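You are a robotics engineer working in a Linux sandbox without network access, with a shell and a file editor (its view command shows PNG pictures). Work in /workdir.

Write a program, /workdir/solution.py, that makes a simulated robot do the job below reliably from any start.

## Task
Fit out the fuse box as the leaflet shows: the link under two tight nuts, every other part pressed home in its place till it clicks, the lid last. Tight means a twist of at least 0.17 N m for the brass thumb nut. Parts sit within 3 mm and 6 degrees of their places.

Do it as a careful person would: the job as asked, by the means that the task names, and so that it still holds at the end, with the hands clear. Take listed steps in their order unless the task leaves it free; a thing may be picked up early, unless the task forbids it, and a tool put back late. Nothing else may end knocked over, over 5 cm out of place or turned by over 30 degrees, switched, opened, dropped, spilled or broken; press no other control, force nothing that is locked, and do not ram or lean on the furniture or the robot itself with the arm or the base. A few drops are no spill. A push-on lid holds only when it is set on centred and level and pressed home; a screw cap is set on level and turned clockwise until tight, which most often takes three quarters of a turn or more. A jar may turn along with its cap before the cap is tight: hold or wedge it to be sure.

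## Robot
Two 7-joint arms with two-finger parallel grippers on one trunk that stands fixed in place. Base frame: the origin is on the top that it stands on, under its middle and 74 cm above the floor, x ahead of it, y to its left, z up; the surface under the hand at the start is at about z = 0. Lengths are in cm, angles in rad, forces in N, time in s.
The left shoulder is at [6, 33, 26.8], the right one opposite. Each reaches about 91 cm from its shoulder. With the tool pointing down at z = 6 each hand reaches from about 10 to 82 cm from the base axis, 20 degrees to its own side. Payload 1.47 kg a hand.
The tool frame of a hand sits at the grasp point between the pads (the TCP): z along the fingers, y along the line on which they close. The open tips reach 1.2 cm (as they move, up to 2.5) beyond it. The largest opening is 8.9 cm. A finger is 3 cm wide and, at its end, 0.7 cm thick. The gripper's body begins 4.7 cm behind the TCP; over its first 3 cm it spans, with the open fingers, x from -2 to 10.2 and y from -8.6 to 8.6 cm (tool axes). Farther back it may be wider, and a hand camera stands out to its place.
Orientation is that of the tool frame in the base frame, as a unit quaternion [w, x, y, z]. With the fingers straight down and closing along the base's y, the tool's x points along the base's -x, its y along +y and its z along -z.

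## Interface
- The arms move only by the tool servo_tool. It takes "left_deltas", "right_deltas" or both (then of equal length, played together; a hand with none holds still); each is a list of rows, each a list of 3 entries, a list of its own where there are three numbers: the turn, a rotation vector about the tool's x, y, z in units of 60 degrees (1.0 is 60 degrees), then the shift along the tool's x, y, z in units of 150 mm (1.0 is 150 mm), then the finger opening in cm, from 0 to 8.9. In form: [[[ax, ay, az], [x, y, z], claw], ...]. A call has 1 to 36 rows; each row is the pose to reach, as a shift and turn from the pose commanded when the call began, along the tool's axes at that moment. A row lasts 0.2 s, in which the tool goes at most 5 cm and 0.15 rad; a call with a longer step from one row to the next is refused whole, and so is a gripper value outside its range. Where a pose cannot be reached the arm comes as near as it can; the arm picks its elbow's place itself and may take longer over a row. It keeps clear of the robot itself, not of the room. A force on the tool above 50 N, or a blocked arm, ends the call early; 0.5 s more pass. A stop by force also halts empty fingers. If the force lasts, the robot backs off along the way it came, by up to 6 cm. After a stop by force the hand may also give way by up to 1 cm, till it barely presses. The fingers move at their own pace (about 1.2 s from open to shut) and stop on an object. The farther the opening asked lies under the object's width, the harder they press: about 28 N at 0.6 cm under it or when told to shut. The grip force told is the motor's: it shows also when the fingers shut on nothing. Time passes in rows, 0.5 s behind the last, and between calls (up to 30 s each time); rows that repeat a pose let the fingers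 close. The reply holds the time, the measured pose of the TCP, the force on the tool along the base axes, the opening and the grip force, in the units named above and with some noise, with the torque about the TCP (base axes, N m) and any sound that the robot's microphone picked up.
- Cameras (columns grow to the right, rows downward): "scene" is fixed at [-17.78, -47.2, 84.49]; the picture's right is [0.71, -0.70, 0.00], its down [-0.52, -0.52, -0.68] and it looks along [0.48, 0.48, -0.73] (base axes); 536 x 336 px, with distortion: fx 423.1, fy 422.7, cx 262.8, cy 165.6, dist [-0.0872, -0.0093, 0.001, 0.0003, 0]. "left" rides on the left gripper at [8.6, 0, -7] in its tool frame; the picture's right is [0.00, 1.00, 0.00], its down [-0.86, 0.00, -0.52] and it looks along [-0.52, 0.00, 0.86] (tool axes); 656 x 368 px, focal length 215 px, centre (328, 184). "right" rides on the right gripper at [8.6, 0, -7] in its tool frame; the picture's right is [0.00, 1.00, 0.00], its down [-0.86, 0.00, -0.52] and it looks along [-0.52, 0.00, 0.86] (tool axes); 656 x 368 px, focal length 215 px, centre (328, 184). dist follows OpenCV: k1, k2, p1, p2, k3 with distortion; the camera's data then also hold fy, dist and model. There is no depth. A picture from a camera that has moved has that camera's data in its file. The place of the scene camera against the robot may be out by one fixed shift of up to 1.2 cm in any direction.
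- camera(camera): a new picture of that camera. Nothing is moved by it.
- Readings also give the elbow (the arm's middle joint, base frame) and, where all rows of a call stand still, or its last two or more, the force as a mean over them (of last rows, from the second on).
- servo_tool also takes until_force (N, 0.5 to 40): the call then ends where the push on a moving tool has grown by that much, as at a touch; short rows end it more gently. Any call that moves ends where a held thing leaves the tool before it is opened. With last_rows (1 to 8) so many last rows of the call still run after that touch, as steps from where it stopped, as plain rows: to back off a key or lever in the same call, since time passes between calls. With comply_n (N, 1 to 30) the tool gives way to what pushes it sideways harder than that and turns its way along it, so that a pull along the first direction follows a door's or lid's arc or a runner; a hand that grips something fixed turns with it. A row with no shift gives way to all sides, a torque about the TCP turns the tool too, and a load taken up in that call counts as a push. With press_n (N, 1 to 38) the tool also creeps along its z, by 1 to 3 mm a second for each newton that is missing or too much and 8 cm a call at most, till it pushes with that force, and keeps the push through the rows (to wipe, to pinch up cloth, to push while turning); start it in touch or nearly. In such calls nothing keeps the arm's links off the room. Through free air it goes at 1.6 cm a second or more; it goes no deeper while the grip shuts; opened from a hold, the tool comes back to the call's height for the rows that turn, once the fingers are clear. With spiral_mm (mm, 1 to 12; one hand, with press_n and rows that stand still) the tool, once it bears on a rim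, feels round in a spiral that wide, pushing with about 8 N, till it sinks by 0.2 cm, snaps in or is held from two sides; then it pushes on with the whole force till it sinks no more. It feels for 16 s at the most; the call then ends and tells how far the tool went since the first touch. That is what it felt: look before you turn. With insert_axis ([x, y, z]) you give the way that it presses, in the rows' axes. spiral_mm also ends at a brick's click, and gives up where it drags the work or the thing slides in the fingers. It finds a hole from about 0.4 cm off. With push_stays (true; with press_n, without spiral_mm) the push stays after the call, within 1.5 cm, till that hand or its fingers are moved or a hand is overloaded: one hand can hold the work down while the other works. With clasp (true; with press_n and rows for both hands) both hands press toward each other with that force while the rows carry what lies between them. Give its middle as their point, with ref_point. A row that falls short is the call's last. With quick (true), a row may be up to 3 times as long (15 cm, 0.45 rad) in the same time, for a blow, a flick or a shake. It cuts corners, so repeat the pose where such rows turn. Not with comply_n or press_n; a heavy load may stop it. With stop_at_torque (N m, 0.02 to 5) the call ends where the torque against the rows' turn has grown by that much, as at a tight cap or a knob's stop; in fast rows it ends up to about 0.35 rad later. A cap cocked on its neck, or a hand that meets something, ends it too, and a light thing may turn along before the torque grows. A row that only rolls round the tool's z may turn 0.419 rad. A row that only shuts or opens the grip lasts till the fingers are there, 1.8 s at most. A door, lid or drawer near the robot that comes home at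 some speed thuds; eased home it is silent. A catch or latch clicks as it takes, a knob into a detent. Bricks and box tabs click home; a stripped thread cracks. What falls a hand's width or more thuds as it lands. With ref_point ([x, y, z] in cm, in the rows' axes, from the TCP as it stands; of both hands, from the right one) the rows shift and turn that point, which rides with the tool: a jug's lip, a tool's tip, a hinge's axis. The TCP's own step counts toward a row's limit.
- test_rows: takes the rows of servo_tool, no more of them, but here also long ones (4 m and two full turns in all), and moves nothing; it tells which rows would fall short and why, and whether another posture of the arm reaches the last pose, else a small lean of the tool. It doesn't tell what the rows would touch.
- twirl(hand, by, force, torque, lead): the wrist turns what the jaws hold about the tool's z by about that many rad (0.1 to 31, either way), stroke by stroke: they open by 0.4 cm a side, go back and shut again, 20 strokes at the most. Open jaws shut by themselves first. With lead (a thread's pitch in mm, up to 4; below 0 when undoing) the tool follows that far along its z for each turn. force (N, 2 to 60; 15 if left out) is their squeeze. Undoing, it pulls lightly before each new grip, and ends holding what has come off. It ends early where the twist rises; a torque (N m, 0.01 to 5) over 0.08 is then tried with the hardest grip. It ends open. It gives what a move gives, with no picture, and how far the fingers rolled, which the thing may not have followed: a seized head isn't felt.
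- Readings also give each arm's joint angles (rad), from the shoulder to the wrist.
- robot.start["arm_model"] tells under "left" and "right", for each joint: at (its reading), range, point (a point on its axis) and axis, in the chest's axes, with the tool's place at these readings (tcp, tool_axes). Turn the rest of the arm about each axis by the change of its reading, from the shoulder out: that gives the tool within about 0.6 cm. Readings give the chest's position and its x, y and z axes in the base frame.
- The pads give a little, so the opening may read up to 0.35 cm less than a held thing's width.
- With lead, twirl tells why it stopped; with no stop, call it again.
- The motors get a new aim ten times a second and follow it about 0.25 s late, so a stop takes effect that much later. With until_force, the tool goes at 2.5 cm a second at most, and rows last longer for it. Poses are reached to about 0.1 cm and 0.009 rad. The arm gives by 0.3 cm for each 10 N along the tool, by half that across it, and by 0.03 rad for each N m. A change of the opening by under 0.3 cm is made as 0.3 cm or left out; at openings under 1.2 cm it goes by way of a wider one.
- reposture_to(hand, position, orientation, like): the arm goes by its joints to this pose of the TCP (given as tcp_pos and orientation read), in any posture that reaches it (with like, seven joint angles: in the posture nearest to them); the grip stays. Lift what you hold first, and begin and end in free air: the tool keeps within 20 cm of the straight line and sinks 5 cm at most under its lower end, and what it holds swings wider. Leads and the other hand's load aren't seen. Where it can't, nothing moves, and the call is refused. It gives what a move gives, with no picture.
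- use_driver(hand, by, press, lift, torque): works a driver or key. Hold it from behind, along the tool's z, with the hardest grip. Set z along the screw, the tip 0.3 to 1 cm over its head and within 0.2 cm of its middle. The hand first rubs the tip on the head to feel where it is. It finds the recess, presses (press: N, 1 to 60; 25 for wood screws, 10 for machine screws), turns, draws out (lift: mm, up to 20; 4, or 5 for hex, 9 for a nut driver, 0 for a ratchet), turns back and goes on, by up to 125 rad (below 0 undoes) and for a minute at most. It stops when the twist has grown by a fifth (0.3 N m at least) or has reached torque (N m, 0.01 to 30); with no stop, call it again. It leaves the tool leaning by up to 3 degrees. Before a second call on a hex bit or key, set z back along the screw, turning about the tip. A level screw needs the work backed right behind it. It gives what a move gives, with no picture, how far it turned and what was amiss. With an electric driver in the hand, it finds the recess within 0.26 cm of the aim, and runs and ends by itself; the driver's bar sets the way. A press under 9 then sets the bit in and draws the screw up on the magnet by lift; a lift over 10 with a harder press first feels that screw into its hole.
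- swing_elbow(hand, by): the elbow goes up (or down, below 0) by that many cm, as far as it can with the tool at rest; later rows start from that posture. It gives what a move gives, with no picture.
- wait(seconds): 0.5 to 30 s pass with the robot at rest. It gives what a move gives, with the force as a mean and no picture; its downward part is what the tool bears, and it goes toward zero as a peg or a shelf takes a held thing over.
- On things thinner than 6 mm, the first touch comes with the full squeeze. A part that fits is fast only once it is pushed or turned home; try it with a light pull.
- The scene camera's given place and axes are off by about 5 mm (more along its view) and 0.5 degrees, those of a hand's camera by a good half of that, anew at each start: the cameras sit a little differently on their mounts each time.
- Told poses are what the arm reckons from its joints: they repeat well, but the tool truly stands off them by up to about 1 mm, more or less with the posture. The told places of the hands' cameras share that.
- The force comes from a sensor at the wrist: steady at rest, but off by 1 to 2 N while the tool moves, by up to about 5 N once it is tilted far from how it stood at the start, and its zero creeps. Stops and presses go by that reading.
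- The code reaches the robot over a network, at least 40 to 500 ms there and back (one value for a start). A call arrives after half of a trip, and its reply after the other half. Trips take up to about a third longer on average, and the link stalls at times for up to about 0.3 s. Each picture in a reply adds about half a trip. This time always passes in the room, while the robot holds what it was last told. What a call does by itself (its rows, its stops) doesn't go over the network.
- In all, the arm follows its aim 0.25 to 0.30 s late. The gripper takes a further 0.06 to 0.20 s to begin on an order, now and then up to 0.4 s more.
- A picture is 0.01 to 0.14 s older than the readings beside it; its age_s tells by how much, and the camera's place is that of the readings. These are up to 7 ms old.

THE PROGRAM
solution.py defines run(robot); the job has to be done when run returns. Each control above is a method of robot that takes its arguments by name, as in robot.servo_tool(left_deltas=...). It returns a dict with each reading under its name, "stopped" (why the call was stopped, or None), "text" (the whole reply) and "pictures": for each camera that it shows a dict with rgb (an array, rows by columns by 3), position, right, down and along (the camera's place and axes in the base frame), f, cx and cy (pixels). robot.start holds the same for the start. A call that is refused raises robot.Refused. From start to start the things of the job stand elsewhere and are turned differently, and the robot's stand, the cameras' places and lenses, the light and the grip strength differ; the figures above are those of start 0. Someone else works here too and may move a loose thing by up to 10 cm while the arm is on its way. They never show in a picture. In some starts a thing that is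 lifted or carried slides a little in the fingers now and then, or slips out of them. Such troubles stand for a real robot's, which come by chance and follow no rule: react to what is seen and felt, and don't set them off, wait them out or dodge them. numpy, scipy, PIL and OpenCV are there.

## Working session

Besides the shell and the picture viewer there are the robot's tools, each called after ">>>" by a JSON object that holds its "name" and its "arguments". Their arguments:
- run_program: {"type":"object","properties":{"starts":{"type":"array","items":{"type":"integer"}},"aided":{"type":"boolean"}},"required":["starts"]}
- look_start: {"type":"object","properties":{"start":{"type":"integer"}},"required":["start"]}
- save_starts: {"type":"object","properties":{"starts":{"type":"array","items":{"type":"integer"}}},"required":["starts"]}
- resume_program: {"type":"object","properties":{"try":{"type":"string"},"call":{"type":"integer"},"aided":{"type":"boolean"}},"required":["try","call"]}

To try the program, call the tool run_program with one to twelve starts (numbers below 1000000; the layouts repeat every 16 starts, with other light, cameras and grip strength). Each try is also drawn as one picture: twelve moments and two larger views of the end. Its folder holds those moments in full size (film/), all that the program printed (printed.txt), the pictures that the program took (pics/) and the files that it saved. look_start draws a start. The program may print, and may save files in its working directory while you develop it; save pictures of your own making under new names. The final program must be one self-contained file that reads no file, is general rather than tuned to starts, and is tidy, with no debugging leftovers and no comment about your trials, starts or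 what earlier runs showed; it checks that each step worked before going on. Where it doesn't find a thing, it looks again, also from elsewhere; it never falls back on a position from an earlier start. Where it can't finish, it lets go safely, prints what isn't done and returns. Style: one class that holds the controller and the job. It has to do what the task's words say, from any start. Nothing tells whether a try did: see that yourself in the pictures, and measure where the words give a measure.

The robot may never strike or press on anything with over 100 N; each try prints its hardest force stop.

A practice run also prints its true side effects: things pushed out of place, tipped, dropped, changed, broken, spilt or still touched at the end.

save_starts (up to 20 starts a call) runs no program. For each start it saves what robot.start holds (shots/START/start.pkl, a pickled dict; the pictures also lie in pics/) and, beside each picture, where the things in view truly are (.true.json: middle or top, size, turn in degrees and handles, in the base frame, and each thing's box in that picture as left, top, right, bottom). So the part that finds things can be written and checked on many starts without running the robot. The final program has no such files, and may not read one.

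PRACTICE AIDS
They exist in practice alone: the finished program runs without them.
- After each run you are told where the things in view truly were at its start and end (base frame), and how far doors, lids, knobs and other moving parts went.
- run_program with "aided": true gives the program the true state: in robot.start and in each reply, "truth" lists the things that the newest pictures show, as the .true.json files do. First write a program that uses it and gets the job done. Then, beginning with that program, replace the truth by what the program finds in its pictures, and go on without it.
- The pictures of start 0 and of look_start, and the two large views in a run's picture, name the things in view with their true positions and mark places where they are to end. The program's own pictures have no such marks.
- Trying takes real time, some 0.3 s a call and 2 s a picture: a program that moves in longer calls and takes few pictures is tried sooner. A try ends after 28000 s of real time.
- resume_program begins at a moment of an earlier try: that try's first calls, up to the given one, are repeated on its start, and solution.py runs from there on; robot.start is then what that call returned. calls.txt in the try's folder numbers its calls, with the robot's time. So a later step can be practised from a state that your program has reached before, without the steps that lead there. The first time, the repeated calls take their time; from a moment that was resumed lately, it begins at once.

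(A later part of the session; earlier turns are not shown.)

```bash
cd /workdir; cat src/e_motion.py src/f_look.py
```

```text
# --------------------------------------------------------------------------------- the job

class Setback(Exception):
    """A step didn't work out; the job looks again and tries anew."""


class Refusal(Setback):
    """The robot didn't take a call; nothing has moved."""


def parking(hand):
    return upright((24, 60 * SIDE[hand], 28), 180 + 40 * SIDE[hand])


class FuseBoxJob:
    """Drives both arms through the leaflet's steps."""

    def __init__(self, robot):
        self.robot = robot
        self.readings = robot.start
        chest = np.array(robot.start["chest position"], float)
        self.chains = {hand: arm_chain(robot.start["arm_model"][hand], chest) for hand in HANDS}
        self.claw = {hand: self.opening(hand) for hand in HANDS}
        self.aim = dict.fromkeys(HANDS)
        self.mount = {hand: np.eye(4) for hand in HANDS}
        self.bias = {hand: np.eye(4) for hand in HANDS}
        self.white = dict.fromkeys(HANDS)
        self.held = dict.fromkeys(HANDS)
        self.box = None
        self.fixtures = []
        self.markings = []
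        self.racks = []
        self.loose = []
        self.seated = []
        self.mistakes = []
        self.failed_grasps = []
        self.last_seen = None
        self.clicked = False
        self.setbacks = 0
        self.todo = [step for group in LEAFLET_STEPS for step in group]

    # ---- readings

    def tool(self, hand):
        w, x, y, z = self.readings[hand + "_orientation"]
        return self.bias[hand] @ pose(Rotation.from_quat([x, y, z, w]).as_matrix(), self.readings[hand + "_tcp_pos"])

    def opening(self, hand):
        return round(float(np.clip(self.readings[hand + "_gripper_width"], 0.0, WIDE)), 2)

    def angles(self, hand):
        return np.array(self.readings[hand + "_joint angles"])

    def force(self, hand):
        return np.array(self.readings[hand + "_wrist_force"])

    def call(self, control, **arguments):
        """Use a control, note what was heard, and make sure that nothing held has been lost."""
        try:
            self.readings = getattr(self.robot, control)(**arguments)
        except self.robot.Refused as refusal:
            raise Refusal(f"{control} was refused: {refusal}") from refusal
        heard = str(self.readings.get("heard"))
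        self.clicked = (self.clicked or "snap" in heard or "click" in heard) and "pop" not in heard
        for hand, held in self.held.items():
            if held and self.opening(hand) < held.width - 0.45:
                self.held[hand], self.aim[hand] = None, None
                self.last_seen = self.tool(hand)[:3, 3]
                raise Setback(f"the {held.kind} has left the {hand} hand")

    def picture(self, hand):
        picture = self.robot.camera(camera=hand)["pictures"][hand]
        view = make_view(picture, hand, inverse(self.bias[hand]) @ self.tool(hand), self.opening(hand))
        view.frame = self.bias[hand] @ view.told @ self.mount[hand]
        if self.white[hand] is None:
            self.white[hand] = table_colour([view])
        view.tone = view.rgb / self.white[hand]
        return view

    # ---- moving

    def commanded(self, hand):
        """The pose from which the next rows count."""
        tool, aim = self.tool(hand), self.aim[hand]
        give = 0.25 + 0.06 * np.linalg.norm(self.force(hand))
        return aim if aim is not None and gap(tool, aim)[0] < give else tool

    def follow(self, hand, path, claws=None, **options):
        """Move through a list of poses and openings; tells whether the move ran to its end."""
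        back, claws = inverse(self.commanded(hand)), claws or [self.claw[hand]] * len(path)
        rows = [[(rotation_vector(back @ frame) / np.radians(60)).tolist(), (place(back, frame[:3, 3]) / 15).tolist(),
                 float(claw)] for frame, claw in zip(path, claws)]
        self.claw[hand] = claws[-1]
        self.call("servo_tool", **{hand + "_deltas": rows}, **options)
        whole = not self.readings["stopped"]
        self.aim[hand] = path[-1] if whole else None
        return whole

    def glide(self, hand, target, step=3.0, **options):
        """Move in a straight line; tells whether the move ran to its end."""
        return self.follow(hand, line(self.commanded(hand), target, step), **options)

    def move(self, hand, target, step=3.0, **options):
        """Move in a straight line that has to be free."""
        if not self.glide(hand, target, step, **options) or gap(self.tool(hand), target)[0] > 0.35:
            raise Setback(f"the {hand} hand didn't get to its place: {self.readings['stopped']}")

    def stand(self, hand, count, **options):
        self.call("servo_tool", **{hand + "_deltas": [[[0, 0, 0], [0, 0, 0], float(self.claw[hand])]] * count},
                  **options)

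    def grip(self, hand, claw):
        self.claw[hand] = claw
        self.stand(hand, 2)

    def obstacles(self, *without):
        things = [thing for thing in self.loose + self.seated if thing not in without]
        return self.fixtures + [solid for thing in things for solid in moved([thing.shape.hull], thing.pose)]

    def scenery(self, *without):
        """All that pictures are known to show."""
        things = [thing for thing in self.loose + self.seated if thing not in without]
        return self.fixtures + self.markings + ROBOT_SOLIDS + solids_of(things)

    def hand_model(self, hand):
        return moved(hand_solids(self.opening(hand)), self.tool(hand))

    def load_spheres(self, hand):
        """Spheres over a hand and what it holds, in the tool's frame."""
        spheres = hand_spheres(round(self.opening(hand), 1))
        held = self.held[hand]
        if held is not None:
            points = place(held.pose, edge_samples(held.shape.hull, 2.0)[:, :3].tolist() + held.shape.hull.corners.tolist())
            spheres = np.vstack([spheres, np.column_stack([points, np.zeros(len(points))])])
        return spheres

    def bulk(self, hand, angles=None):
        """Spheres over a whole arm, as it stands or in another posture."""
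        angles = self.angles(hand) if angles is None else angles
        return np.vstack([*arm_spheres(self.chains[hand], angles),
                          carried(forward(self.chains[hand], angles)[0], body_spheres(self.opening(hand)))])

    def posture(self, hand, target):
        return posture(self.chains[hand], SIDE[hand], target)

    def arm_room(self, hand, angles, spheres, solids, bulk):
        """The room that a posture leaves to the things and the table, and to the robot itself."""
        upper, fore = arm_spheres(self.chains[hand], angles)
        outer = np.vstack([carried(forward(self.chains[hand], angles)[0], spheres), fore])
        return (min(room_left(outer, solids), (outer[:, 2] - outer[:, 3]).min()),
                min(room_left(outer, ROBOT_SOLIDS), sphere_gap(np.vstack([outer[outer[:, 3] > 0], upper]), bulk) - 2))

    def reach(self, hand, target, margin=1.0, bulk=None):
        """A posture in which the hand stands at the target with room to spare, or None."""
        angles = self.posture(hand, target)
        if angles is None:
            return None
        bulk = self.bulk(OTHER[hand]) if bulk is None else bulk
        things, own = self.arm_room(hand, angles, self.load_spheres(hand), self.obstacles(), bulk)
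        return angles if things > margin and own > 0.3 else None

    def sweep_is_free(self, hand, start, end):
        """Whether turning the joints evenly from one posture to another keeps clear of everything."""
        spheres, solids, bulk = self.load_spheres(hand), self.obstacles(), self.bulk(OTHER[hand])
        shares = np.linspace(0, 1, 4 + int(np.abs(end - start).max() / 0.2))
        rooms = np.array([self.arm_room(hand, start + share * (end - start), spheres, solids, bulk)
                          for share in shares])
        return rooms[:, 0].min() > 3.0 and rooms[:, 1].min() > min(1.0, rooms[0, 1] - 0.3, rooms[-1, 1] - 0.3)

    def swing(self, hand, target, angles):
        told = inverse(self.bias[hand]) @ target
        x, y, z, w = Rotation.from_matrix(told[:3, :3]).as_quat()
        self.call("reposture_to", hand=hand, position=told[:3, 3].tolist(),
                  orientation=[float(w), float(x), float(y), float(z)], like=angles.tolist())
        if self.readings["stopped"] or gap(self.tool(hand), target)[0] > 0.6:
            self.aim[hand] = None
            raise Setback(f"the {hand} arm stopped on its way: {self.readings['stopped']}")
        self.aim[hand] = target

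    def stations(self, hand, end):
        """Poses at, behind or over a pose, from which the arm may swing, with their postures."""
        result = []
        for back, up in ((0, 0), (3, 0), (7, 0), (0, 5), (12, 0), (0, 12)):
            station = shift(z=up) @ end @ shift(z=-back)
            angles = self.reach(hand, station, 3.6)
            if angles is not None:
                result.append((station, angles))
        return result

    def route(self, hand, target, refused):
        """A clear way to a pose as its name and its stations, or None; ways that were refused are left out."""
        here, now, chain = self.tool(hand), self.angles(hand), self.chains[hand]
        lifts = [station for station, _ in self.stations(hand, here) if station[2, 3] > here[2, 3] + 1]
        starts = [(here, now)] + [(lift, converge(chain, lift, now, chain.low, chain.high)[0])
                                  for lift in lifts or [shift(z=8) @ here]]
        ends = self.stations(hand, target)
        hub = upright((32, 24 * SIDE[hand], 28), 135 * SIDE[hand])
        hubs = [(hub, self.posture(hand, hub))]
        ways = itertools.product(range(2), range(len(starts)), range(len(ends)))
        for detour, i, j in sorted(ways, key=lambda way: (way[0], sum(way))):
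            stops = [starts[i], *hubs[:detour], ends[j]]
            if (detour, j) not in refused and all(
                    self.sweep_is_free(hand, one[1], two[1]) for one, two in zip(stops, stops[1:])):
                return (detour, j), stops
        return None

    def line_is_free(self, hand, target):
        """Whether the arm can go straight to a pose without coming nearer to things than at its ends."""
        here, angles, chain = self.tool(hand), self.angles(hand), self.chains[hand]
        spheres, solids, bulk = self.load_spheres(hand), self.obstacles(), self.bulk(OTHER[hand])
        rooms = []
        for frame in [here] + line(here, target, 2.0):
            angles, error = converge(chain, frame, angles, chain.low, chain.high)
            rooms.append(self.arm_room(hand, angles, spheres, solids, bulk) if error < 4e-3 else (-9, -9))
        return (np.min(rooms, axis=0) > np.clip(np.minimum(rooms[0], rooms[-1]) - 0.3, 0, (2.0, 0.3))).all()

    def travel(self, hand, target):
        """Go to a pose in free air by a way that is clear."""
        refused = []
        while not within(self.tool(hand), target, 3.0, 25.0):
            route = self.route(hand, target, refused) if len(refused) < 3 else None
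            if route is None:
                if not self.line_is_free(hand, target):
                    raise Setback(f"there is no clear way for the {hand} arm")
                break
            name, stops = route
            if not within(self.tool(hand), stops[0][0], 0.5, 5.0):
                self.move(hand, stops[0][0])
            try:
                for station, angles in stops[1:]:
                    self.swing(hand, station, angles)
                break
            except Refusal:
                refused.append(name)
        if not within(self.commanded(hand), target, 0.03, 0.3):
            self.move(hand, target)

    def park(self, hand):
        if gap(self.tool(hand), parking(hand))[0] > 1:
            self.travel(hand, parking(hand))

    def parked_bulk(self, hand):
        return self.bulk(hand, self.posture(hand, parking(hand)))

    # ---- looking

    def view_from(self, hand, target):
        """A picture from that tool pose, or None if the hand can't get there."""
        if self.reach(hand, target) is None:
            return None
        try:
            self.travel(hand, target)
        except Setback:
            return None
        return self.picture(hand)

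    def view_of(self, hand, spot, distance, yaws, slants=(25, 40)):
        """A picture of a spot from the first of these sides that the hand can see it from, or None."""
        screens = self.fixtures + ROBOT_SOLIDS + self.hand_model(OTHER[hand])
        screens = [solid for solid in screens if clearance(spot[None], [solid])[0] > 0]
        for farther, slant, yaw in itertools.product((0, 7), slants, yaws):
            target = looking_at(spot, distance + farther, yaw, slant)
            if not hidden(spot[None], (target @ CAMERA)[:3, 3], screens)[0]:
                view = self.view_from(hand, target)
                if view is not None:
                    return view
        return None

    def find_box(self):
        views = []
        for x, y, slant in ((34, 20, 18), (32, 34, 10), (30, 14, 30)):
            for hand in HANDS:
                view = self.view_from(hand, looking_at((x, y * SIDE[hand], 0), 38, 0, slant))
                views += [view] if view else []
            self.box = locate_box(views) if views else None
            if self.box is not None:
                return views
        raise Setback("the fuse box isn't to be seen")

    def find_fixtures(self, views):
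        """Place the box, the wall, the racks and the leaflet among the things to keep clear of."""
        self.fixtures, self.markings = moved(BOX_SOLIDS + [WALL], self.box), moved(BOX_MARKINGS, self.box)
        self.racks = []
        for model, usual in RACKS:
            frame = locate_fixture(model, self.box @ usual, views, self.scenery(), (7, 8))
            self.racks.append(SimpleNamespace(shape=model, pose=frame))
            solids = moved(model.solids, frame)
            self.fixtures += solids[:1]
            self.markings += solids[1:]
        model, usual = LEAFLET
        self.fixtures += moved([LEAFLET_STAND], locate_fixture(model, self.box @ usual, views, self.scenery(), (5, 15)))

    def calibrate(self):
        """Look at the box from all sides to learn its place and how each camera sits on its hand."""
        views = []
        for hand in HANDS:
            self.park(OTHER[hand])
            for yaw, slant, distance in ((0, 20, 27), (0, 25, 18), (90, 25, 18), (180, 25, 18), (270, 20, 19),
                                         (180, 8, 22)):
                view = self.view_from(hand, self.box @ looking_at((0, 0, FLOOR), distance, yaw * SIDE[hand], slant))
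                views += [view] if view else []
        for reach in (1.12, 0.48):
            sightings = [measure_slots(view, self.box, reach) for view in views]
            counts = [sum(len(slots) for view, (slots, _) in zip(views, sightings) if view.hand == hand) for hand in HANDS]
            if min(counts) < 30:
                raise Setback("too few of the box's slots are seen to calibrate the cameras")
            self.box, self.mount, self.bias, miss = solve_mounts(views, sightings, self.box)
        self.aim = dict.fromkeys(HANDS)
        if miss > 0.5:
            raise Setback("the pictures of the box don't agree")
        return views

    def overview(self, spots, distance=30, yaws=(0, 180, 90, 270)):
        """Pictures from above some spots on the table."""
        views = []
        for hand in sorted(HANDS, key=lambda hand: gap(self.tool(hand), parking(hand))[0] < 1):
            mine = [spot for spot in spots if nearest_hand(spot) == hand]
            if mine:
                self.park(OTHER[hand])
            views += [self.view_of(hand, np.array([x, y, 1.0]), distance, yaws[::1 if x > 20 else -1], (15, 30))
                      for x, y in mine]
        return [view for view in views if view]

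    def table_spots(self, offset=0.0):
        x, y = self.box[:2, 3]
        return [(spot_x, y + side + offset) for side in (-38, -13, 13, 38) for spot_x in (x + 14, x - 6, 12)]

    def missing(self):
        """The kinds still to be fitted whose places aren't known."""
        kinds = [step.kind for step in self.todo]
        for thing in self.loose + [held for held in self.held.values() if held]:
            if thing.kind in kinds:
                kinds.remove(thing.kind)
        return kinds

    def spot_things(self, views):
        x, y = self.box[:2, 3]
        grid = level_grid(shift((x + 33) / 2, y), (x + 39) / 2, 55, 0.4)
        self.loose += detect(views, self.scenery(), self.racks, self.missing(), grid, self.mistakes + self.seated)

    def survey(self):
        """Get to know the bench: the box, the cameras, the fixtures and the loose things."""
        views = self.find_box()
        self.find_fixtures(views)
        views = self.calibrate()[::2] + self.overview(self.table_spots())
        self.find_fixtures(views)
        self.spot_things(views)
        self.note("survey", self.box[:3, 3], "missing", self.missing())
        return True

    def search(self, kind, attempt):
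        """Look for what is missing: first about where it was last, then all over and from other sides."""
        spot, self.last_seen = self.last_seen, None
        if spot is not None and self.missing():
            x, y = spot[:2]
            self.spot_things(self.overview([(x + dx, y + dy) for dx, dy in ((0, -7), (-5, 7), (5, 7))], 27))
        if not any(thing.kind == kind for thing in self.loose):
            yaws = (0, 180, 90, 270) if attempt % 2 else (90, 270, 0, 180)
            self.spot_things(self.overview(self.table_spots(6 * (attempt % 3 - 1)), 26, yaws))
        if not any(thing.kind == kind for thing in self.loose):
            raise Setback(f"no {kind} is to be seen")

    def review(self, target, views):
        """Fit a thing and its neighbours anew to close views; gives the thing as it is now."""
        for thing in [other for other in self.loose if other is not target and other.kind != "lid"
                      and np.linalg.norm(other.middle - target.middle) < 7]:
            if all(sees(view, thing.middle + 0.5 * Z, self.scenery(thing)) for view in views):
                fresh = examine(thing.kind, views, self.scenery(thing), thing.middle, reach=0.6, guesses=[thing.pose])
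                if fresh.merit > 0.13:
                    self.loose[self.loose.index(thing)] = fresh
        self.loose.remove(target)
        kinds = [kind for kind in PALE if any(step.kind == kind for step in self.todo)] if target.kind in PALE else [target.kind]
        fresh = max((examine(kind, views, self.scenery(), target.middle, guesses=[target.pose] * (kind == target.kind))
                     for kind in kinds), key=lambda thing: thing.merit)
        latest = np.prod(Fitter(fresh.shape, views[-1:], self.scenery(), fresh.middle).merits(fresh.pose))
        self.note("review", target.kind, fresh.kind, fresh.merit, latest, fresh.middle, fresh.pose[2, :3])
        if fresh.merit < 0.12 or latest < 0.08:
            self.last_seen = target.middle
            self.mistakes += [target] if target.kind in PALE else []
            raise Setback(f"the {target.kind} isn't where it was seen")
        if fresh.kind != target.kind:
            self.loose = [thing for thing in self.loose if thing.kind != fresh.kind] + [fresh]
            raise Setback(f"what looked like the {target.kind} is the {fresh.kind}")
        self.loose.append(fresh)
        return fresh

    def side_view(self, hand):
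        """A picture by the other hand of what a hand holds, taken across the sight of its own camera, or None."""
        tool, model = self.tool(hand), self.held[hand].shape
        spot = place(tool @ self.held[hand].pose, (0, 0, model.size[2] - 0.6))
        yaws = sorted(heading(tool) + np.array([90, -90, 125, -125, 160, -160, 60, -60]),
                      key=lambda yaw: -np.cos(np.radians(yaw - 70 * SIDE[hand])))
        return self.view_of(OTHER[hand], spot, 18 + model.size.max() / 2, yaws, (60, 68, 50))

    def measure_held(self, hand, side_view):
        """Learn from a hand's own camera and a side view how its part sits between the pads."""
        held, tool = self.held[hand], self.tool(hand)
        views = [self.picture(hand), side_view]
        for view in views:
            view.open[:] = 1
        frame = tool @ held.pose
        known = self.scenery() + [solid for each in HANDS for solid in self.hand_model(each)[:8]]
        fitter = Fitter(held.shape, views, known, place(frame, held.shape.middle))
        along, across, down = tool[:3, :3].T
        shifts = [np.r_[way, 0, 0, 0] for way in (0.2 * along, 0.04 * across, 0.2 * down)]
        turns = [np.r_[0, 0, 0, way] for way in [0.07 * across] + [0.12 * frame[:3, 2]] * (held.kind == "flasher")]
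        freedom = np.array(shifts + turns)
        found = max((fitter.refine(frame, freedom * scale, 3) for scale in (0.5, 1, 2, 2)), key=first)[1]
        if held.use == "pass":
            rolls = range(0, 180, 12) if held.shape.round else held.shape.rolls
            found = max((fitter.refine(found @ turn(Z, roll), freedom * 0.4) for roll in rolls), key=first)[1]
        change = inverse(tool @ shift(*held.middle)) @ found @ inverse(held.pose) @ shift(*held.middle)
        self.note("held", held.kind, fitter.score(found), fitter.score(frame), fitter.merits(found), change[:3, 3], np.degrees(rotation_vector(change)), self.robot.near(shift(*place(found, held.shape.middle)), tool, place(found, held.shape.middle)))
        self.dump("held", hand, held, views, known, tool)
        if np.prod(fitter.merits(found)) > 0.1:
            held.pose = inverse(tool) @ found
```

```bash
cd /workdir; cat src/g_work.py
```

```text
    # ---- picking up

    def plan_grasp(self, thing, hands=HANDS, near=None, without=()):
        """The best grasp of a thing that an arm can make, or None; one near to a given tool pose is preferred."""
        if thing.kind == "nut" and thing.pose[2, 2] > 0:
            thing.pose = thing.pose @ shift(z=2 * thing.shape.middle[2]) @ turn(X, 180)
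        if thing.kind == "flasher" and thing.pose[2, 2] < -0.9:
            thing.pose = axes(thing.pose[:3, 2], self.box[:3, 0], thing.pose[:3, 3])
        solids, best = self.obstacles(thing, *without), None
        bulks = {hand: self.parked_bulk(OTHER[hand]) for hand in hands}
        for grasp in grasps(thing, solids):
            if best is not None and grasp.cost + 0.3 > best.cost:
                break
            for hand in hands:
                cost = grasp.cost + sum(0.5 * within(grasp.tool, tool, 3.0, 180) + 3 * within(grasp.tool, tool, 1.5, 10)
                                        for failed, tool in self.failed_grasps if failed == hand)
                cost += abs(thing.middle[1] - 33 * SIDE[hand]) / 60
                cost += 0.7 * (near is not None and not within(grasp.tool, near, 3.0, 25.0))
                for back in (0, 7):
                    angles = self.posture(hand, grasp.tool @ shift(z=-back))
                    things, own = (-1, -1) if angles is None else self.arm_room(
                        hand, angles, body_spheres(grasp.opening), solids, bulks[hand])
                    cost += np.inf if things < 0.2 or own < 0.3 else 1.5 * max(0.0, 2.5 - own) + strain(angles)
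                    if cost == np.inf:
                        break
                if cost < (best.cost if best else np.inf):
                    best = SimpleNamespace(**{**vars(grasp), "cost": cost, "hand": hand})
        return best

    def best_grasp(self, things):
        """The cheapest grasp of any of the things, with that thing; None if there is none."""
        plans = [(self.plan_grasp(thing), thing) for thing in things]
        return min((plan for plan in plans if plan[0]), key=lambda plan: plan[0].cost, default=None)

    def on_box(self, thing):
        x, y, z = place(inverse(self.box), thing.middle)
        return abs(x) < 8 and abs(y) < 11 and z > 3.3

    def fetch(self, kind):
        """Pick up a thing of that kind, or else make room for that; what has fallen onto the box goes first."""
        things = ([thing for thing in self.loose if self.on_box(thing)]
                  or [thing for thing in self.loose if thing.kind == kind])
        plan = self.best_grasp(things)
        if plan:
            return self.pick(*plan, wanted=plan[1].kind == kind)
        near = [other for other in self.loose if other is not things[0]
                and clearance(things[0].middle[None], moved([other.shape.hull], other.pose))[0] < 4.5]
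        plan = near and self.plan_grasp(things[0], without=near) and self.best_grasp(near)
        return self.pick(*plan, wanted=False) if plan else self.drag(things[0])

    def pick(self, grasp, thing, wanted):
        """Take a thing after a close look; one that isn't wanted yet is only to be moved."""
        hand = grasp.hand
        self.park(OTHER[hand])
        self.failed_grasps.append((hand, grasp.tool))
        self.grip(hand, WIDE if thing.kind == "lid" else grasp.opening)
        view = self.view_of(hand, thing.middle, 27 if thing.kind == "lid" else 16,
                            heading(grasp.tool) + np.array([90, -90, 135, -135, 180, 55, -55]))
        views = [view] if view else []
        for _ in range(3):
            hover = grasp.tool @ shift(z=-7)
            self.travel(hand, hover)
            views = views[-2:] + [self.picture(hand)]
            self.failed_grasps.pop()
            thing = self.review(thing, views)
            grasp = self.plan_grasp(thing, [hand], grasp.tool)
            if grasp is None:
                raise Setback(f"the {hand} hand can't grip the {thing.kind}")
            self.failed_grasps.append((hand, grasp.tool))
            if within(grasp.tool @ shift(z=-7), hover, 3.0, 25.0):
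                break
        self.note("grasp", thing.kind, hand, grasp.use, grasp.cost, grasp.opening, grasp.tool[:3, 3], grasp.tool[:3, 2])
        self.claw[hand] = grasp.opening
        self.travel(hand, grasp.tool @ shift(z=-7))
        self.move(hand, grasp.tool @ shift(z=-3.2), 2.0, until_force=12)
        self.move(hand, grasp.tool, 0.5, until_force=7)
        planned = top_grip(thing.shape) if thing.kind == "nut" and grasp.use == "set" else grasp.grip
        self.take(hand, thing, planned, grasp.width, grasp.use if wanted else "move")
        self.loose.remove(thing)
        self.follow(hand, line(grasp.tool, shift(z=2) @ grasp.tool, 0.7) + line(shift(z=2) @ grasp.tool, hover, 3.0))
        self.failed_grasps.pop()

    def take(self, hand, thing, grip, width, use):
        """Close the fingers on a thing; the pads centre and square it."""
        self.grip(hand, max(0.0, width - 1.2))
        self.note("closed", self.opening(hand), self.force(hand), self.readings[hand + "_gripper_force"])
        if abs(self.opening(hand) - width) > 0.35:
            raise Setback(f"the {thing.kind} isn't between the pads of the {hand} hand")
        miss = place(inverse(self.tool(hand)), thing.middle) - place(inverse(grip), thing.shape.middle)
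        self.held[hand] = Held(thing.kind, shift(*miss * (1, 0, 1)) @ inverse(grip), self.opening(hand), use)

    def let_go(self, hand, slack, back):
        """Open the fingers a little and draw back along them."""
        self.held[hand] = None
        self.grip(hand, min(WIDE, self.opening(hand) + slack))
        self.glide(hand, self.tool(hand) @ shift(z=-back), 1.5)

    def plan_drag(self, thing):
        """The hand, its pose on a thing's top and the shift that draws the thing farthest into the open."""
        body = place(thing.pose, thing.shape.solids[0].corners)
        top = np.r_[body.mean(0)[:2], body[:, 2].max()]
        cloud = place(thing.pose, thing.shape.faces[:, :3])
        cloud = cloud[cloud[:, 2] > min(cloud[:, 2].min() + 0.7, body[:, 2].mean())]
        solids = self.obstacles(thing)
        taller = ROBOT_SOLIDS + [solid for solid in solids if solid.corners[:, 2].max() > cloud[:, 2].min()]
        least, ways = min(0.0, clearance(cloud, taller).min()) - 0.15, []
        for angle in range(0, 360, 15):
            for way in np.outer(np.arange(0.5, 7.1, 0.5), turn(Z, angle)[:3, 0]):
                if clearance(cloud + way, taller).min() < least:
                    break
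                room = min(4.0, clearance((body.mean(0) + way)[None], taller)[0])
                ways += [(0.1 * np.linalg.norm(way) - room, way)] * (np.linalg.norm(way) > 1.2)
        for (_, way), hand, yaw, pitch in itertools.product(
                sorted(ways, key=first)[:20], sorted(HANDS, key=lambda hand: hand != nearest_hand(top)),
                range(0, 360, 30), (0, 25, -25)):
            tool = upright(top, yaw, pitch) @ shift(np.sign(pitch) * PAD, 0, -tip_reach(0.0))
            if all(hand_room(shift(*share * way) @ tool, (0.0,), solids) > 0.05 for share in np.linspace(0, 1, 5)) and all(
                    self.reach(hand, end, -0.3, self.parked_bulk(OTHER[hand])) is not None
                    for end in (shift(z=6) @ tool, shift(*way) @ shift(z=1) @ tool)):
                return hand, tool, way
        raise Setback(f"the {thing.kind} lies where it can't be got at")

    def drag(self, thing):
        """Draw a thing that can't be gripped into the open, with the shut fingers resting on it."""
        self.last_seen = thing.middle
        try:
            hand, tool, way = self.plan_drag(thing)
            self.note("drag", thing.kind, thing.middle, hand, way, tool[:3, 2])
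            self.park(OTHER[hand])
            self.grip(hand, 0.0)
            self.travel(hand, shift(z=6) @ tool)
        finally:
            self.loose.remove(thing)
        self.move(hand, shift(z=1.2) @ tool, 2.0, until_force=8)
        self.glide(hand, shift(z=-0.8) @ tool, 0.2, until_force=3)
        self.glide(hand, shift(z=-0.15) @ self.tool(hand))
        self.glide(hand, shift(*way) @ self.commanded(hand), 0.4, until_force=10)
        self.note("dragged", self.tool(hand)[:3, 3] - tool[:3, 3], self.force(hand), self.readings["stopped"])
        self.last_seen = self.tool(hand)[:3, 3]
        self.move(hand, shift(z=5) @ self.tool(hand))

    def put_aside(self, hand):
        """Lay what a hand holds on a free spot; if it couldn't be used as it would stand there, tip it over."""
        held, solids = self.held[hand], self.obstacles() + ROBOT_SOLIDS
        rest = levelled(held.shape, DOWN @ held.pose)
        tipped = (rest[2, 2] < -0.5) != (held.kind in STANDING)
        if tipped:
            rest = turn(rest[:3, 0] if abs(rest[2, 2]) > 0.5 else unit(np.cross(rest[:3, 2], -Z)), 58) @ rest
        fingers = carried(rest @ inverse(held.pose), hand_spheres(round(min(WIDE, held.width + 1.2), 1)))
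        lowest = min(place(rest, held.shape.corners)[:, 2].min() + 0.2, (fingers[:, 2] - fingers[:, 3]).min() - 0.08)
        rest = shift(*-place(rest, held.shape.middle)[:2], -lowest) @ rest
        spots = level_grid(shift(32, self.box[1, 3], 0.4), 18, 40, 2.0).reshape(-1, 3)
        room = clearance(spots, solids) - np.linalg.norm(held.shape.size[:2]) / 2
        costs = (np.hypot(spots[:, 0] - 20, spots[:, 1]) + 12 * np.maximum(0, 4.5 - room)
                 + 99 * (np.hypot(spots[:, 0] - 6, np.abs(spots[:, 1]) - 33) < 19))
        bulk = self.parked_bulk(OTHER[hand])
        for spot, yaw in itertools.product(spots[np.argsort(costs)[:40]], range(0, 360, 45)):
            frame = shift(*spot[:2]) @ turn(Z, yaw) @ rest
            tool = frame @ inverse(held.pose)
            postures = (self.reach(hand, shift(z=up) @ tool, margin, bulk) for up, margin in ((0.5, 0.2), (7, 1.0)))
            if all(angles is not None and strain(angles) < 0.5 for angles in postures):
                break
        else:
            raise Setback(f"there is no free spot for the {held.kind}")
        self.note("aside", held.kind, spot, yaw, tipped)
        self.park(OTHER[hand])
        self.travel(hand, shift(z=7) @ tool)
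        self.move(hand, shift(z=1.2) @ tool, 2.0)
        self.glide(hand, tool, 0.25, until_force=4)
        if tipped:
            self.last_seen = spot
        else:
            self.loose.append(Thing(held.kind, frame))
        self.let_go(hand, 1.2, 6)

    # ---- passing a part to the other hand

    def meeting(self, giver):
        """Where the hands can meet: the part's pose, and the taking hand's grip on it."""
        taker, held = OTHER[giver], self.held[giver]
        grip = inverse(held.pose)
        turns = taking_spins(held.shape, grip, self.opening(giver) + 0.1) or (0, 180)
        inward = axes(grip[:3, 2] + Z, Z - grip[:3, 2])
        spots = [(x, y, z) for z in (10, 13, 17) for x in (21, 25) for y in (0, 6, -6)]
        bulks = {hand: self.parked_bulk(OTHER[hand]) for hand in HANDS}
        for spot, tilt, lean, spin in itertools.product(spots, (30, 45), (0, 15, -15), turns):
            frame = shift(*spot) @ turn(Y, tilt) @ turn(X, lean) @ axes(-Z, Y * SIDE[giver]) @ inverse(inward)
            take = top_grip(held.shape, spin)
            postures = (self.reach(hand, frame @ tool @ shift(z=-back), 2.0, bulks[hand])
                        for hand, tool in ((giver, grip), (taker, take)) for back in (0, 9))
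            if all(angles is not None and strain(angles) < 0.2 for angles in postures):
                return frame, take
        raise Setback(f"the hands can't meet to pass the {held.kind}")

    def hand_over(self, giver):
        taker, held = OTHER[giver], self.held[giver]
        self.park(taker)
        frame, grip = self.meeting(giver)
        self.travel(giver, frame @ inverse(held.pose))
        self.grip(taker, hold_width(held.shape) + 1.3)
        self.travel(taker, frame @ grip @ shift(z=-9))
        self.measure_held(giver, self.picture(taker))
        if gap(frame, self.tool(giver) @ held.pose)[1] > 20:
            raise Setback(f"the {held.kind} sits turned in the {giver} hand")
        frame = self.tool(giver) @ held.pose
        self.move(taker, frame @ grip @ shift(z=-2.5), 2.0)
        self.move(taker, frame @ grip, 0.5, until_force=6)
        self.take(taker, Thing(held.kind, frame), grip, hold_width(held.shape), "set")
        self.let_go(giver, 1.2, 6)

    # ---- setting parts in

    def hover_over(self, hand, step, height):
        """Bring the held part over its place; gives its seat, turned as it will go in."""
        held = self.held[hand]
        self.park(OTHER[hand])
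        options = []
        for spin in (0, 180):
            seat = self.box @ step.seat @ turn(Z, spin)
            tool = seat @ inverse(held.pose)
            angles = self.reach(hand, shift(z=height) @ tool, -0.5)
            if angles is not None and self.posture(hand, tool) is not None:
                options.append((abs(angles[6]), seat))
        if not options:
            raise Setback(f"the {hand} hand can't reach the place of the {held.kind}")
        seat = min(options, key=first)[1]
        self.travel(hand, shift(z=height) @ seat @ inverse(held.pose))
        view = self.side_view(hand)
        if view is not None:
            self.measure_held(hand, view)
        return seat

    def height(self, hand, seat):
        """How far the held part stands over its seat."""
        return (self.tool(hand) @ self.held[hand].pose)[2, 3] - seat[2, 3]

    def lower(self, hand, seat, height, force, step=0.2):
        self.glide(hand, shift(z=height) @ seat @ inverse(self.held[hand].pose), step, until_force=force)
        self.note("lower", force, self.height(hand, seat), self.force(hand), self.readings.get("heard"), str(self.readings["stopped"])[:17])
        return self.height(hand, seat)

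    def press(self, hand, force, rows=8, **options):
        """Push straight down with a force; the hand gives way to the sides, so that pins don't jam."""
        self.aim[hand] = None
        self.stand(hand, rows, press_n=force, insert_axis=(-self.tool(hand)[2, :3]).tolist(),
                   **(options or {"comply_n": 1.5}))
        self.note("press", force, options, self.tool(hand)[:3, 3], self.force(hand), self.readings.get("heard"))

    def ease_off(self, hand):
        self.press(hand, 1, 6, comply_n=1)

    def feel_for_hole(self, hand, seat, height, force):
        """Start anew from over the seat and feel round for the opening; gives the height that the part gets to."""
        self.ease_off(hand)
        self.move(hand, shift(z=0.6) @ self.tool(hand))
        self.lower(hand, seat, height + 0.6, 6)
        self.lower(hand, seat, height - 0.4, 3)
        self.press(hand, force, 2, spiral_mm=5)
        self.note("spiral", self.height(hand, seat), self.readings["stopped"])
        return self.height(hand, seat)

    def plug_in(self, hand, step):
        """Find the socket with the part's pins, and push the part home till it clicks."""
        seat = self.hover_over(hand, step, 5.0 if step.kind == "lid" else 3.0)
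        self.clicked = False
        self.lower(hand, seat, 1.8, 6, 0.7)
        self.lower(hand, seat, 0.6, 5)
        height = self.height(hand, seat)
        if height < 1.6:
            self.press(hand, 14, 6)
            height = self.height(hand, seat)
        self.note("gate", height)
        if height > 1.6 or height > 0.78 and self.feel_for_hole(hand, seat, 1.1, 12) > 0.8:
            self.ease_off(hand)
            self.last_seen = seat[:3, 3]
            raise Setback(f"the {step.kind} doesn't go into its place")
        if not self.clicked:
            self.press(hand, 28)
        self.ease_off(hand)
        self.note("pressed", self.height(hand, seat), self.clicked)
        self.let_go(hand, 0.7, 4)
        if not self.clicked:
            self.push_home(hand, step, seat)

    def push_home(self, hand, step, seat):
        """Push on the top of a part that stands in its socket, with the fingers shut."""
        top = axes(-Z, self.tool(hand)[:3, 0], seat[:3, 3] + tip_reach(0.0) * Z)
        self.last_seen = seat[:3, 3]
        self.grip(hand, 0.0)
        self.move(hand, shift(z=1.5) @ top)
        self.glide(hand, top, 0.2, until_force=5)
        self.press(hand, 36, 12)
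        self.note("pushed", self.tool(hand)[2, 3] - top[2, 3], self.clicked)
        self.glide(hand, shift(z=5) @ self.tool(hand))
        if not self.clicked:
            raise Setback(f"the {step.kind} didn't click home")

    def slip_on(self, hand, step, rest):
        """Lower a part over the studs till it rests at that height over its seat; gives the seat."""
        seat = self.hover_over(hand, step, 3.3)
        self.lower(hand, seat, 2.1, 5, 0.7)
        if self.lower(hand, seat, rest - 0.6, 4) > rest + 0.3:
            height = self.feel_for_hole(hand, seat, self.height(hand, seat), 6)
            self.ease_off(hand)
            if height > rest + 0.3:
                raise Setback(f"the {step.kind} doesn't slip onto its stud")
        return seat

    def lay_link(self, hand, step):
        self.slip_on(hand, step, 0.0)
        self.let_go(hand, 0.8, 5)

    def screw_on(self, hand, step):
        """Slip a nut onto its stud, spin it down while it stands over the link's body, and tighten it."""
        seat = self.slip_on(hand, step, 0.65)
        self.held[hand] = None
        self.grip(hand, NUT + 0.8)
        self.move(hand, shift(*seat[:2, 3], seat[2, 3] + 2.55) @ axes(-Z, self.tool(hand)[:3, 0]), 0.5)
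        self.aim[hand] = None
        self.call("twirl", hand=hand, by=14.5, force=15)
        self.note("twirl", self.tool(hand)[:3, 3], self.opening(hand), self.readings["text"][-60:])
        self.claw[hand] = NUT + 0.9
        self.move(hand, shift(z=2.5) @ self.tool(hand))
        self.tighten(hand, seat[:3, 3])

    def tighten(self, hand, top):
        """Turn a nut home in short strokes, with the pads set off so that they miss the link's body."""
        away = unit(top - place(self.box, (*np.mean(STUDS, axis=0), top[2])))
        frames = [axes(-Z, sign * away, top + away + tip_reach(NUT) * Z) for sign in (1, -1)]
        start = min(frames, key=lambda frame: abs(self.posture(hand, frame)[6]))

        def at(angle, height=-1.0):
            return shift(*top) @ turn(Z, angle) @ shift(*-top) @ shift(z=height) @ start

        def stroke(torque):
            """Grip anew and turn; gives the angle after which the nut held against that torque, if it did."""
            now = np.degrees(rotation_vector(self.commanded(hand) @ inverse(start))[2])
            path = [self.commanded(hand)] + [at(angle) for angle in np.linspace(now, SWING, 10)[1:]] + [at(SWING)]
            if not self.follow(hand, path, [NUT + 0.8] * 10 + [NUT - 1.2]) or abs(self.opening(hand) - NUT) > 0.3:
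                raise Setback("the nut isn't on its stud")
            torque -= np.clip(self.readings[hand + "_moment"][2], -0.15, 0.0)
            if self.follow(hand, [at(angle) for angle in np.linspace(SWING, -SWING, 12)[1:]], stop_at_torque=torque):
                return np.inf
            self.note("stroke", torque, gap(self.tool(hand), at(SWING))[1], self.readings[hand + "_moment"])
            return gap(self.tool(hand), at(SWING))[1]

        self.travel(hand, at(0, 4.0))
        self.move(hand, at(0, 1.8))
        self.move(hand, at(0), 0.4, until_force=6)
        for count in range(40):
            if stroke(0.18) < np.inf:
                stroke(0.3)
                if stroke(0.2) < 35:
                    break
        else:
            raise Setback("the nut doesn't get tight")
        self.grip(hand, NUT + 0.8)
        self.move(hand, at(0, 1.2))
        self.grip(hand, 0.0)
        self.glide(hand, at(0, -0.5), 0.15, until_force=4)
        proud = self.tool(hand)[2, 3] - tip_reach(0.0) - top[2]
        self.note("top", count, proud)
        self.move(hand, at(0, 5.0))
        if proud > 0.18:
            raise Setback("the nut has jammed above the link")

    # ---- the steps in their order

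    def advance(self, step):
        """Make the next move toward a step; tells whether the step is done."""
        hand = next((hand for hand in HANDS if self.held[hand]), None)
        if hand is None:
            if self.last_seen is not None or not any(thing.kind == step.kind for thing in self.loose):
                self.search(step.kind, self.setbacks)
            self.fetch(step.kind)
        elif self.held[hand].use == "move" or self.held[hand].kind != step.kind or self.held[hand].setbacks > 1:
            self.put_aside(hand)
        elif self.held[hand].use == "pass":
            self.hand_over(hand)
        else:
            {"link": self.lay_link, "nut": self.screw_on}.get(step.kind, self.plug_in)(hand, step)
            return True
        return False

    def recover(self):
        """After a setback, draw the empty hands back from things and lift what is held."""
        for hand in sorted(HANDS, key=lambda hand: self.held[hand] is not None):
            self.aim[hand] = None
            tool = self.tool(hand)
            low = room_left(carried(tool, self.load_spheres(hand)), self.obstacles() + [TABLE]) < 3
            if self.held[hand]:
                self.held[hand].setbacks += 1
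                if low:
                    self.glide(hand, shift(z=4) @ tool, 1.0)
            elif low or gap(tool, self.tool(OTHER[hand]))[0] < 8:
                self.grip(hand, min(WIDE, self.opening(hand) + 0.8 * (self.opening(hand) > self.claw[hand] + 0.2)))
                self.glide(hand, tool @ shift(z=-6), 1.5)

    def try_to(self, action, *arguments):
        """The result of an action; None after a setback, from which the hands have then drawn back."""
        try:
            return action(*arguments)
        except Setback as setback:
            print(f"Setback: {setback}.")
            self.note("SETBACK", setback)
            self.setbacks += 1
            with contextlib.suppress(Setback):
                self.recover()
        return None

    def fit(self, step):
        """Do one step of the leaflet, unless setbacks keep coming."""
        self.setbacks = 0
        for _ in range(36):
            if self.try_to(self.advance, step):
                self.seated.append(Thing(step.kind, self.box @ step.seat))
                self.todo = [other for other in self.todo if other is not step]
                self.last_seen = None
                self.save()
                return
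            if self.setbacks > 9:
                return

    def finish(self):
        """Lay down what is still held, take the hands away and tell what isn't done."""
        for hand in HANDS * 3:
            if self.held[hand]:
                self.try_to(self.put_aside, hand)
        for hand in HANDS * 2:
            self.try_to(self.park, hand)
        print("Not done: " + ", ".join(step.kind for step in self.todo) + "." if self.todo else "All is fitted.")

    def run(self):
        if any(self.try_to(self.survey) for _ in range(3)):
            self.save()
            self.work()
        self.finish()

    def work(self):
        """Go through the leaflet; a step that fails gets a second turn at the end of its group."""
        for group in LEAFLET_STEPS:
            for step in group * 2:
                if any(step is other for other in self.todo):
                    self.fit(step)
            if any(step is other for step in group for other in self.todo):
                return
```

```bash
cd /workdir; cat dev/x_dev.py dev/rv.py dev/mock.py dev/x_run.py dev/sub.py; cat lg; cat mk; cat py; nproc; free -g
```

```text
    def note(self, *items):
        import numpy as np
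        np.set_printoptions(precision=2,suppress=True,linewidth=200)
        f=lambda x: f'{x:.2f}' if isinstance(x,float) else str(np.array(x)) if isinstance(x,tuple) and x and isinstance(x[0],float) else str(x)
        print(f'[{self.robot.count} t{self.readings.get("time",0):.0f}]',*map(f,items),file=self.log,flush=True)

    def dump(self, name, *items):
        import pickle
        def slim(x):
            if isinstance(x,list): return [slim(y) for y in x]
            if isinstance(x,Thing): return (x.kind,x.pose)
            if hasattr(x,'rgb'): return {k:v for k,v in vars(x).items() if k not in('tone','open','maps')}|{'white':self.white[x.hand]}
            return x
        pickle.dump(slim(list(items)),open(f'{name}_{self.robot.count:04d}.pkl','wb'))

    def save(self):
        import pickle
        d={k:v for k,v in vars(self).items() if k not in('robot','log','readings','picture')}
        for k in('loose','seated','mistakes'): d[k]=[(t.kind,t.pose,t.merit) for t in d[k]]
        d['held']={h:t and (t.kind,t.pose,t.width,t.use) for h,t in d['held'].items()}
        allsteps=[s for g in LEAFLET_STEPS for s in g]; d['todo']=[i for i,s in enumerate(allsteps) if any(s is t for t in d['todo'])]
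        pickle.dump(d,open(f'state_{self.robot.count:04d}.pkl','wb'))

    def load(self,path):
        import pickle
        d=pickle.load(open(path,'rb')); allsteps=[s for g in LEAFLET_STEPS for s in g]
        for k in('loose','seated','mistakes'): d[k]=[Thing(*t) for t in d[k]]
        d['held']={h:t and Held(*t) for h,t in d['held'].items()}; d['todo']=[allsteps[i] for i in d['todo']]
        vars(self).update(d)


class Counting:
    def __init__(s,robot,count=0):
        s.r=robot; s.Refused=robot.Refused; s.start=robot.start; s.count=count; s.truth=[]; s.cf=open('calls.pkl','wb')
    def near(s,T,tool=None,p=None):
        t=min(s.truth,key=lambda t:np.linalg.norm(np.array(t['centre'])-T[:3,3]),default=None)
        if tool is not None: return t and ('err',((p-t['centre'])@tool[:3,:3]).round(2).tolist(),t['tilt'])
        return t and (t['name'],t['centre'],t['yaw'],t['tilt'])
    def __getattr__(s,n):
        def f(**k):
            try: r=getattr(s.r,n)(**k)
            except s.Refused as e:
                s.job.note('REFUSED',n,str(e)[:200],k.get('hand'),k.get('position')); raise
            s.count+=1
            import pickle; pickle.dump((s.count,n,k,{a:b for a,b in r.items() if a not in('pictures','truth')},dict(s.job.aim),dict(s.job.bias)),s.cf); s.cf.flush()
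            if 'truth' in r and n=='camera': s.truth=r['truth']
            if r.get('stopped') and not('as was asked' in r['stopped'] or 'amount asked' in r['stopped']): s.job.note('STOPPED',n,r['stopped'])
            return r
        return f


def dev_job(robot,state=None):
    import pickle
    R=Counting(robot,int(state[-8:-4]) if state else 0)
    if state: R.start={**pickle.load(open('/workdir/shots/0/start.pkl','rb')),**robot.start}
    j=FuseBoxJob(R); j.log=open('log.txt','w'); R.job=j
    plain=j.picture; vf=open('views.pkl','wb')
    def picture(hand):
        v=plain(hand); v.n=R.count
        pickle.dump({k:x for k,x in vars(v).items() if k not in('tone','open','maps','rgb')}|{'white':j.white[hand],'truth':R.truth},vf); vf.flush()
        return v
    j.picture=picture
    if state: j.load(state)
    return j
from ds import *
def unpickle_all(path):
    out=[]
    with open(path,'rb') as f:
        while True:
            try: out.append(pickle.load(f))
            except EOFError: return out
def rundir(r):
    return sorted(glob.glob(f'/workdir/runs/{r}*'))[0]
def views(r):
    d=rundir(r); pics=[(f,json.load(open(f))) for f in sorted(glob.glob(d+'/pics/*.json')) if 'true' not in f and '/000_' not in f and 'scene' not in f]
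    out=[]; k=0
    for m in unpickle_all(d+'/views.pkl'):
        while k<len(pics) and np.abs(np.array(pics[k][1]['position'])-m['told'][:3,3]).max()>0.011: k+=1
        if k>=len(pics): break
        m['rgb']=np.ascontiguousarray(cv2.imread(pics[k][0][:-5]+'.png')[...,::-1]); m['file']=pics[k][0][:-5]+'.png'; k+=1
        v=fat(m); v.tone=v.rgb/v.white; out.append(v)
    return out
def state(r,n=None):
    fs=sorted(glob.glob(rundir(r)+'/state_*.pkl')); f=fs[-1] if n is None else [f for f in fs if int(f[-8:-4])<=n][-1]
    from mock import Mock
    j=FuseBoxJob(Mock(0)); d=pickle.load(open(f,'rb')); allsteps=[s for g in LEAFLET_STEPS for s in g]
    for k in('loose','seated','mistakes'): d[k]=[Thing(*t) for t in d[k]]
    d['held']={h:t and Held(*t) for h,t in d['held'].items()}; d['todo']=[allsteps[i] for i in d['todo']]
    vars(j).update(d); j.note=lambda *a: print(*a); j.dump=lambda *a:0; j.save=lambda:0
    return j
def save(name,im): cv2.imwrite(f'/workdir/v/{name}.png',np.ascontiguousarray(im[...,::-1]))
from lib import *
class Mock:
    """kinematics only"""
    class Refused(Exception): pass
    def __init__(s,n):
        s.start=pickle.load(open(f'/workdir/shots/{n}/start.pkl','rb')); s.r=dict(s.start); s.r['stopped']=None
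        s.ch={h:arm_chain(s.start['arm_model'][h],np.array(s.start['chest position'])) for h in HANDS}; s.log=[]
    def T(s,h):
        w,x,y,z=s.r[h+'_orientation']; return pose(Rotation.from_quat([x,y,z,w]).as_matrix(),s.r[h+'_tcp_pos'])
    def set(s,h,T,q):
        x,y,z,w=Rotation.from_matrix(T[:3,:3]).as_quat(); s.r=dict(s.r); s.r.update({h+'_orientation':[w,x,y,z],h+'_tcp_pos':T[:3,3].tolist(),h+'_joint angles':list(q)})
    def reposture_to(s,hand,position,orientation,like):
        w,x,y,z=orientation; s.set(hand,pose(Rotation.from_quat([x,y,z,w]).as_matrix(),position),like); s.log.append('swing'); return s.r
    def servo_tool(s,**k):
        for h in HANDS:
            if h+'_deltas' in k:
                T0=s.T(h); q=np.array(s.r[h+'_joint angles']); c=s.ch[h]
                for a,b,cl in k[h+'_deltas']:
                    T=T0@nudge([*np.array(b)*15,*np.array(a)*np.radians(60)]); q,e=converge(c,T,q,c.low,c.high)
                if e>5e-3: print('MOCK short',h,e)
                s.set(h,T,q); s.r[h+'_gripper_width']=cl
        s.log.append('glide'); return s.r
def truth(n):
    T={}
    for f in glob.glob(f'/workdir/shots/{n}/pics/*.true.json'):
        d=json.load(open(f)); d=d if isinstance(d,list) else d.get('things',d)
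        for t in d: T[(t['name'],tuple(t['centre']))]=t
    return list(T.values())


def run(robot):
    dev_job(robot).run()
def sub(f,a,b,n=1):
    f='/workdir/src/'+f if '/' not in f else f
    s=open(f).read(); assert a in s,(f,a); open(f,'w').write(s.replace(a,b) if n==0 else s.replace(a,b,n))
def cut(f,a,b,new):
    f='/workdir/src/'+f if '/' not in f else f
    s=open(f).read(); i=s.index(a); k=s.index(b,i) if b else len(s); open(f,'w').write(s[:i]+new+s[k:])
#!/usr/bin/env bash
# ./lg RUN START [from] [to] : condensed log
grep -v "lower 6\|closed\| press \|lower 5" runs/$1_start$2/log.txt | sed 's/reposture_to it found no way there; nothing moved//; s/\(\.[0-9]\)[0-9]\{4,\}/\1/g; s/  */ /g; s/; the commanded pose.*//' | awk -v a=${3:-0} -v b=${4:-99999} '{n=substr($1,2)+0; if(n>=a&&n<=b)print}' | uniq | cut -c1-${W:-150}
#!/usr/bin/env bash
cd /workdir; cat src/*.py "$@" > solution.py; python3 -m py_compile solution.py && wc -l solution.py
#!/usr/bin/env bash
cd /workdir; PYTHONPATH=$PYTHONPATH:/workdir/dev OMP_NUM_THREADS=1 OPENBLAS_NUM_THREADS=1 exec python3 "$@"
2
               total        used        free      shared  buff/cache   available
Mem:               3           0           3           0           0           3
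Swap:              0           0           0
```

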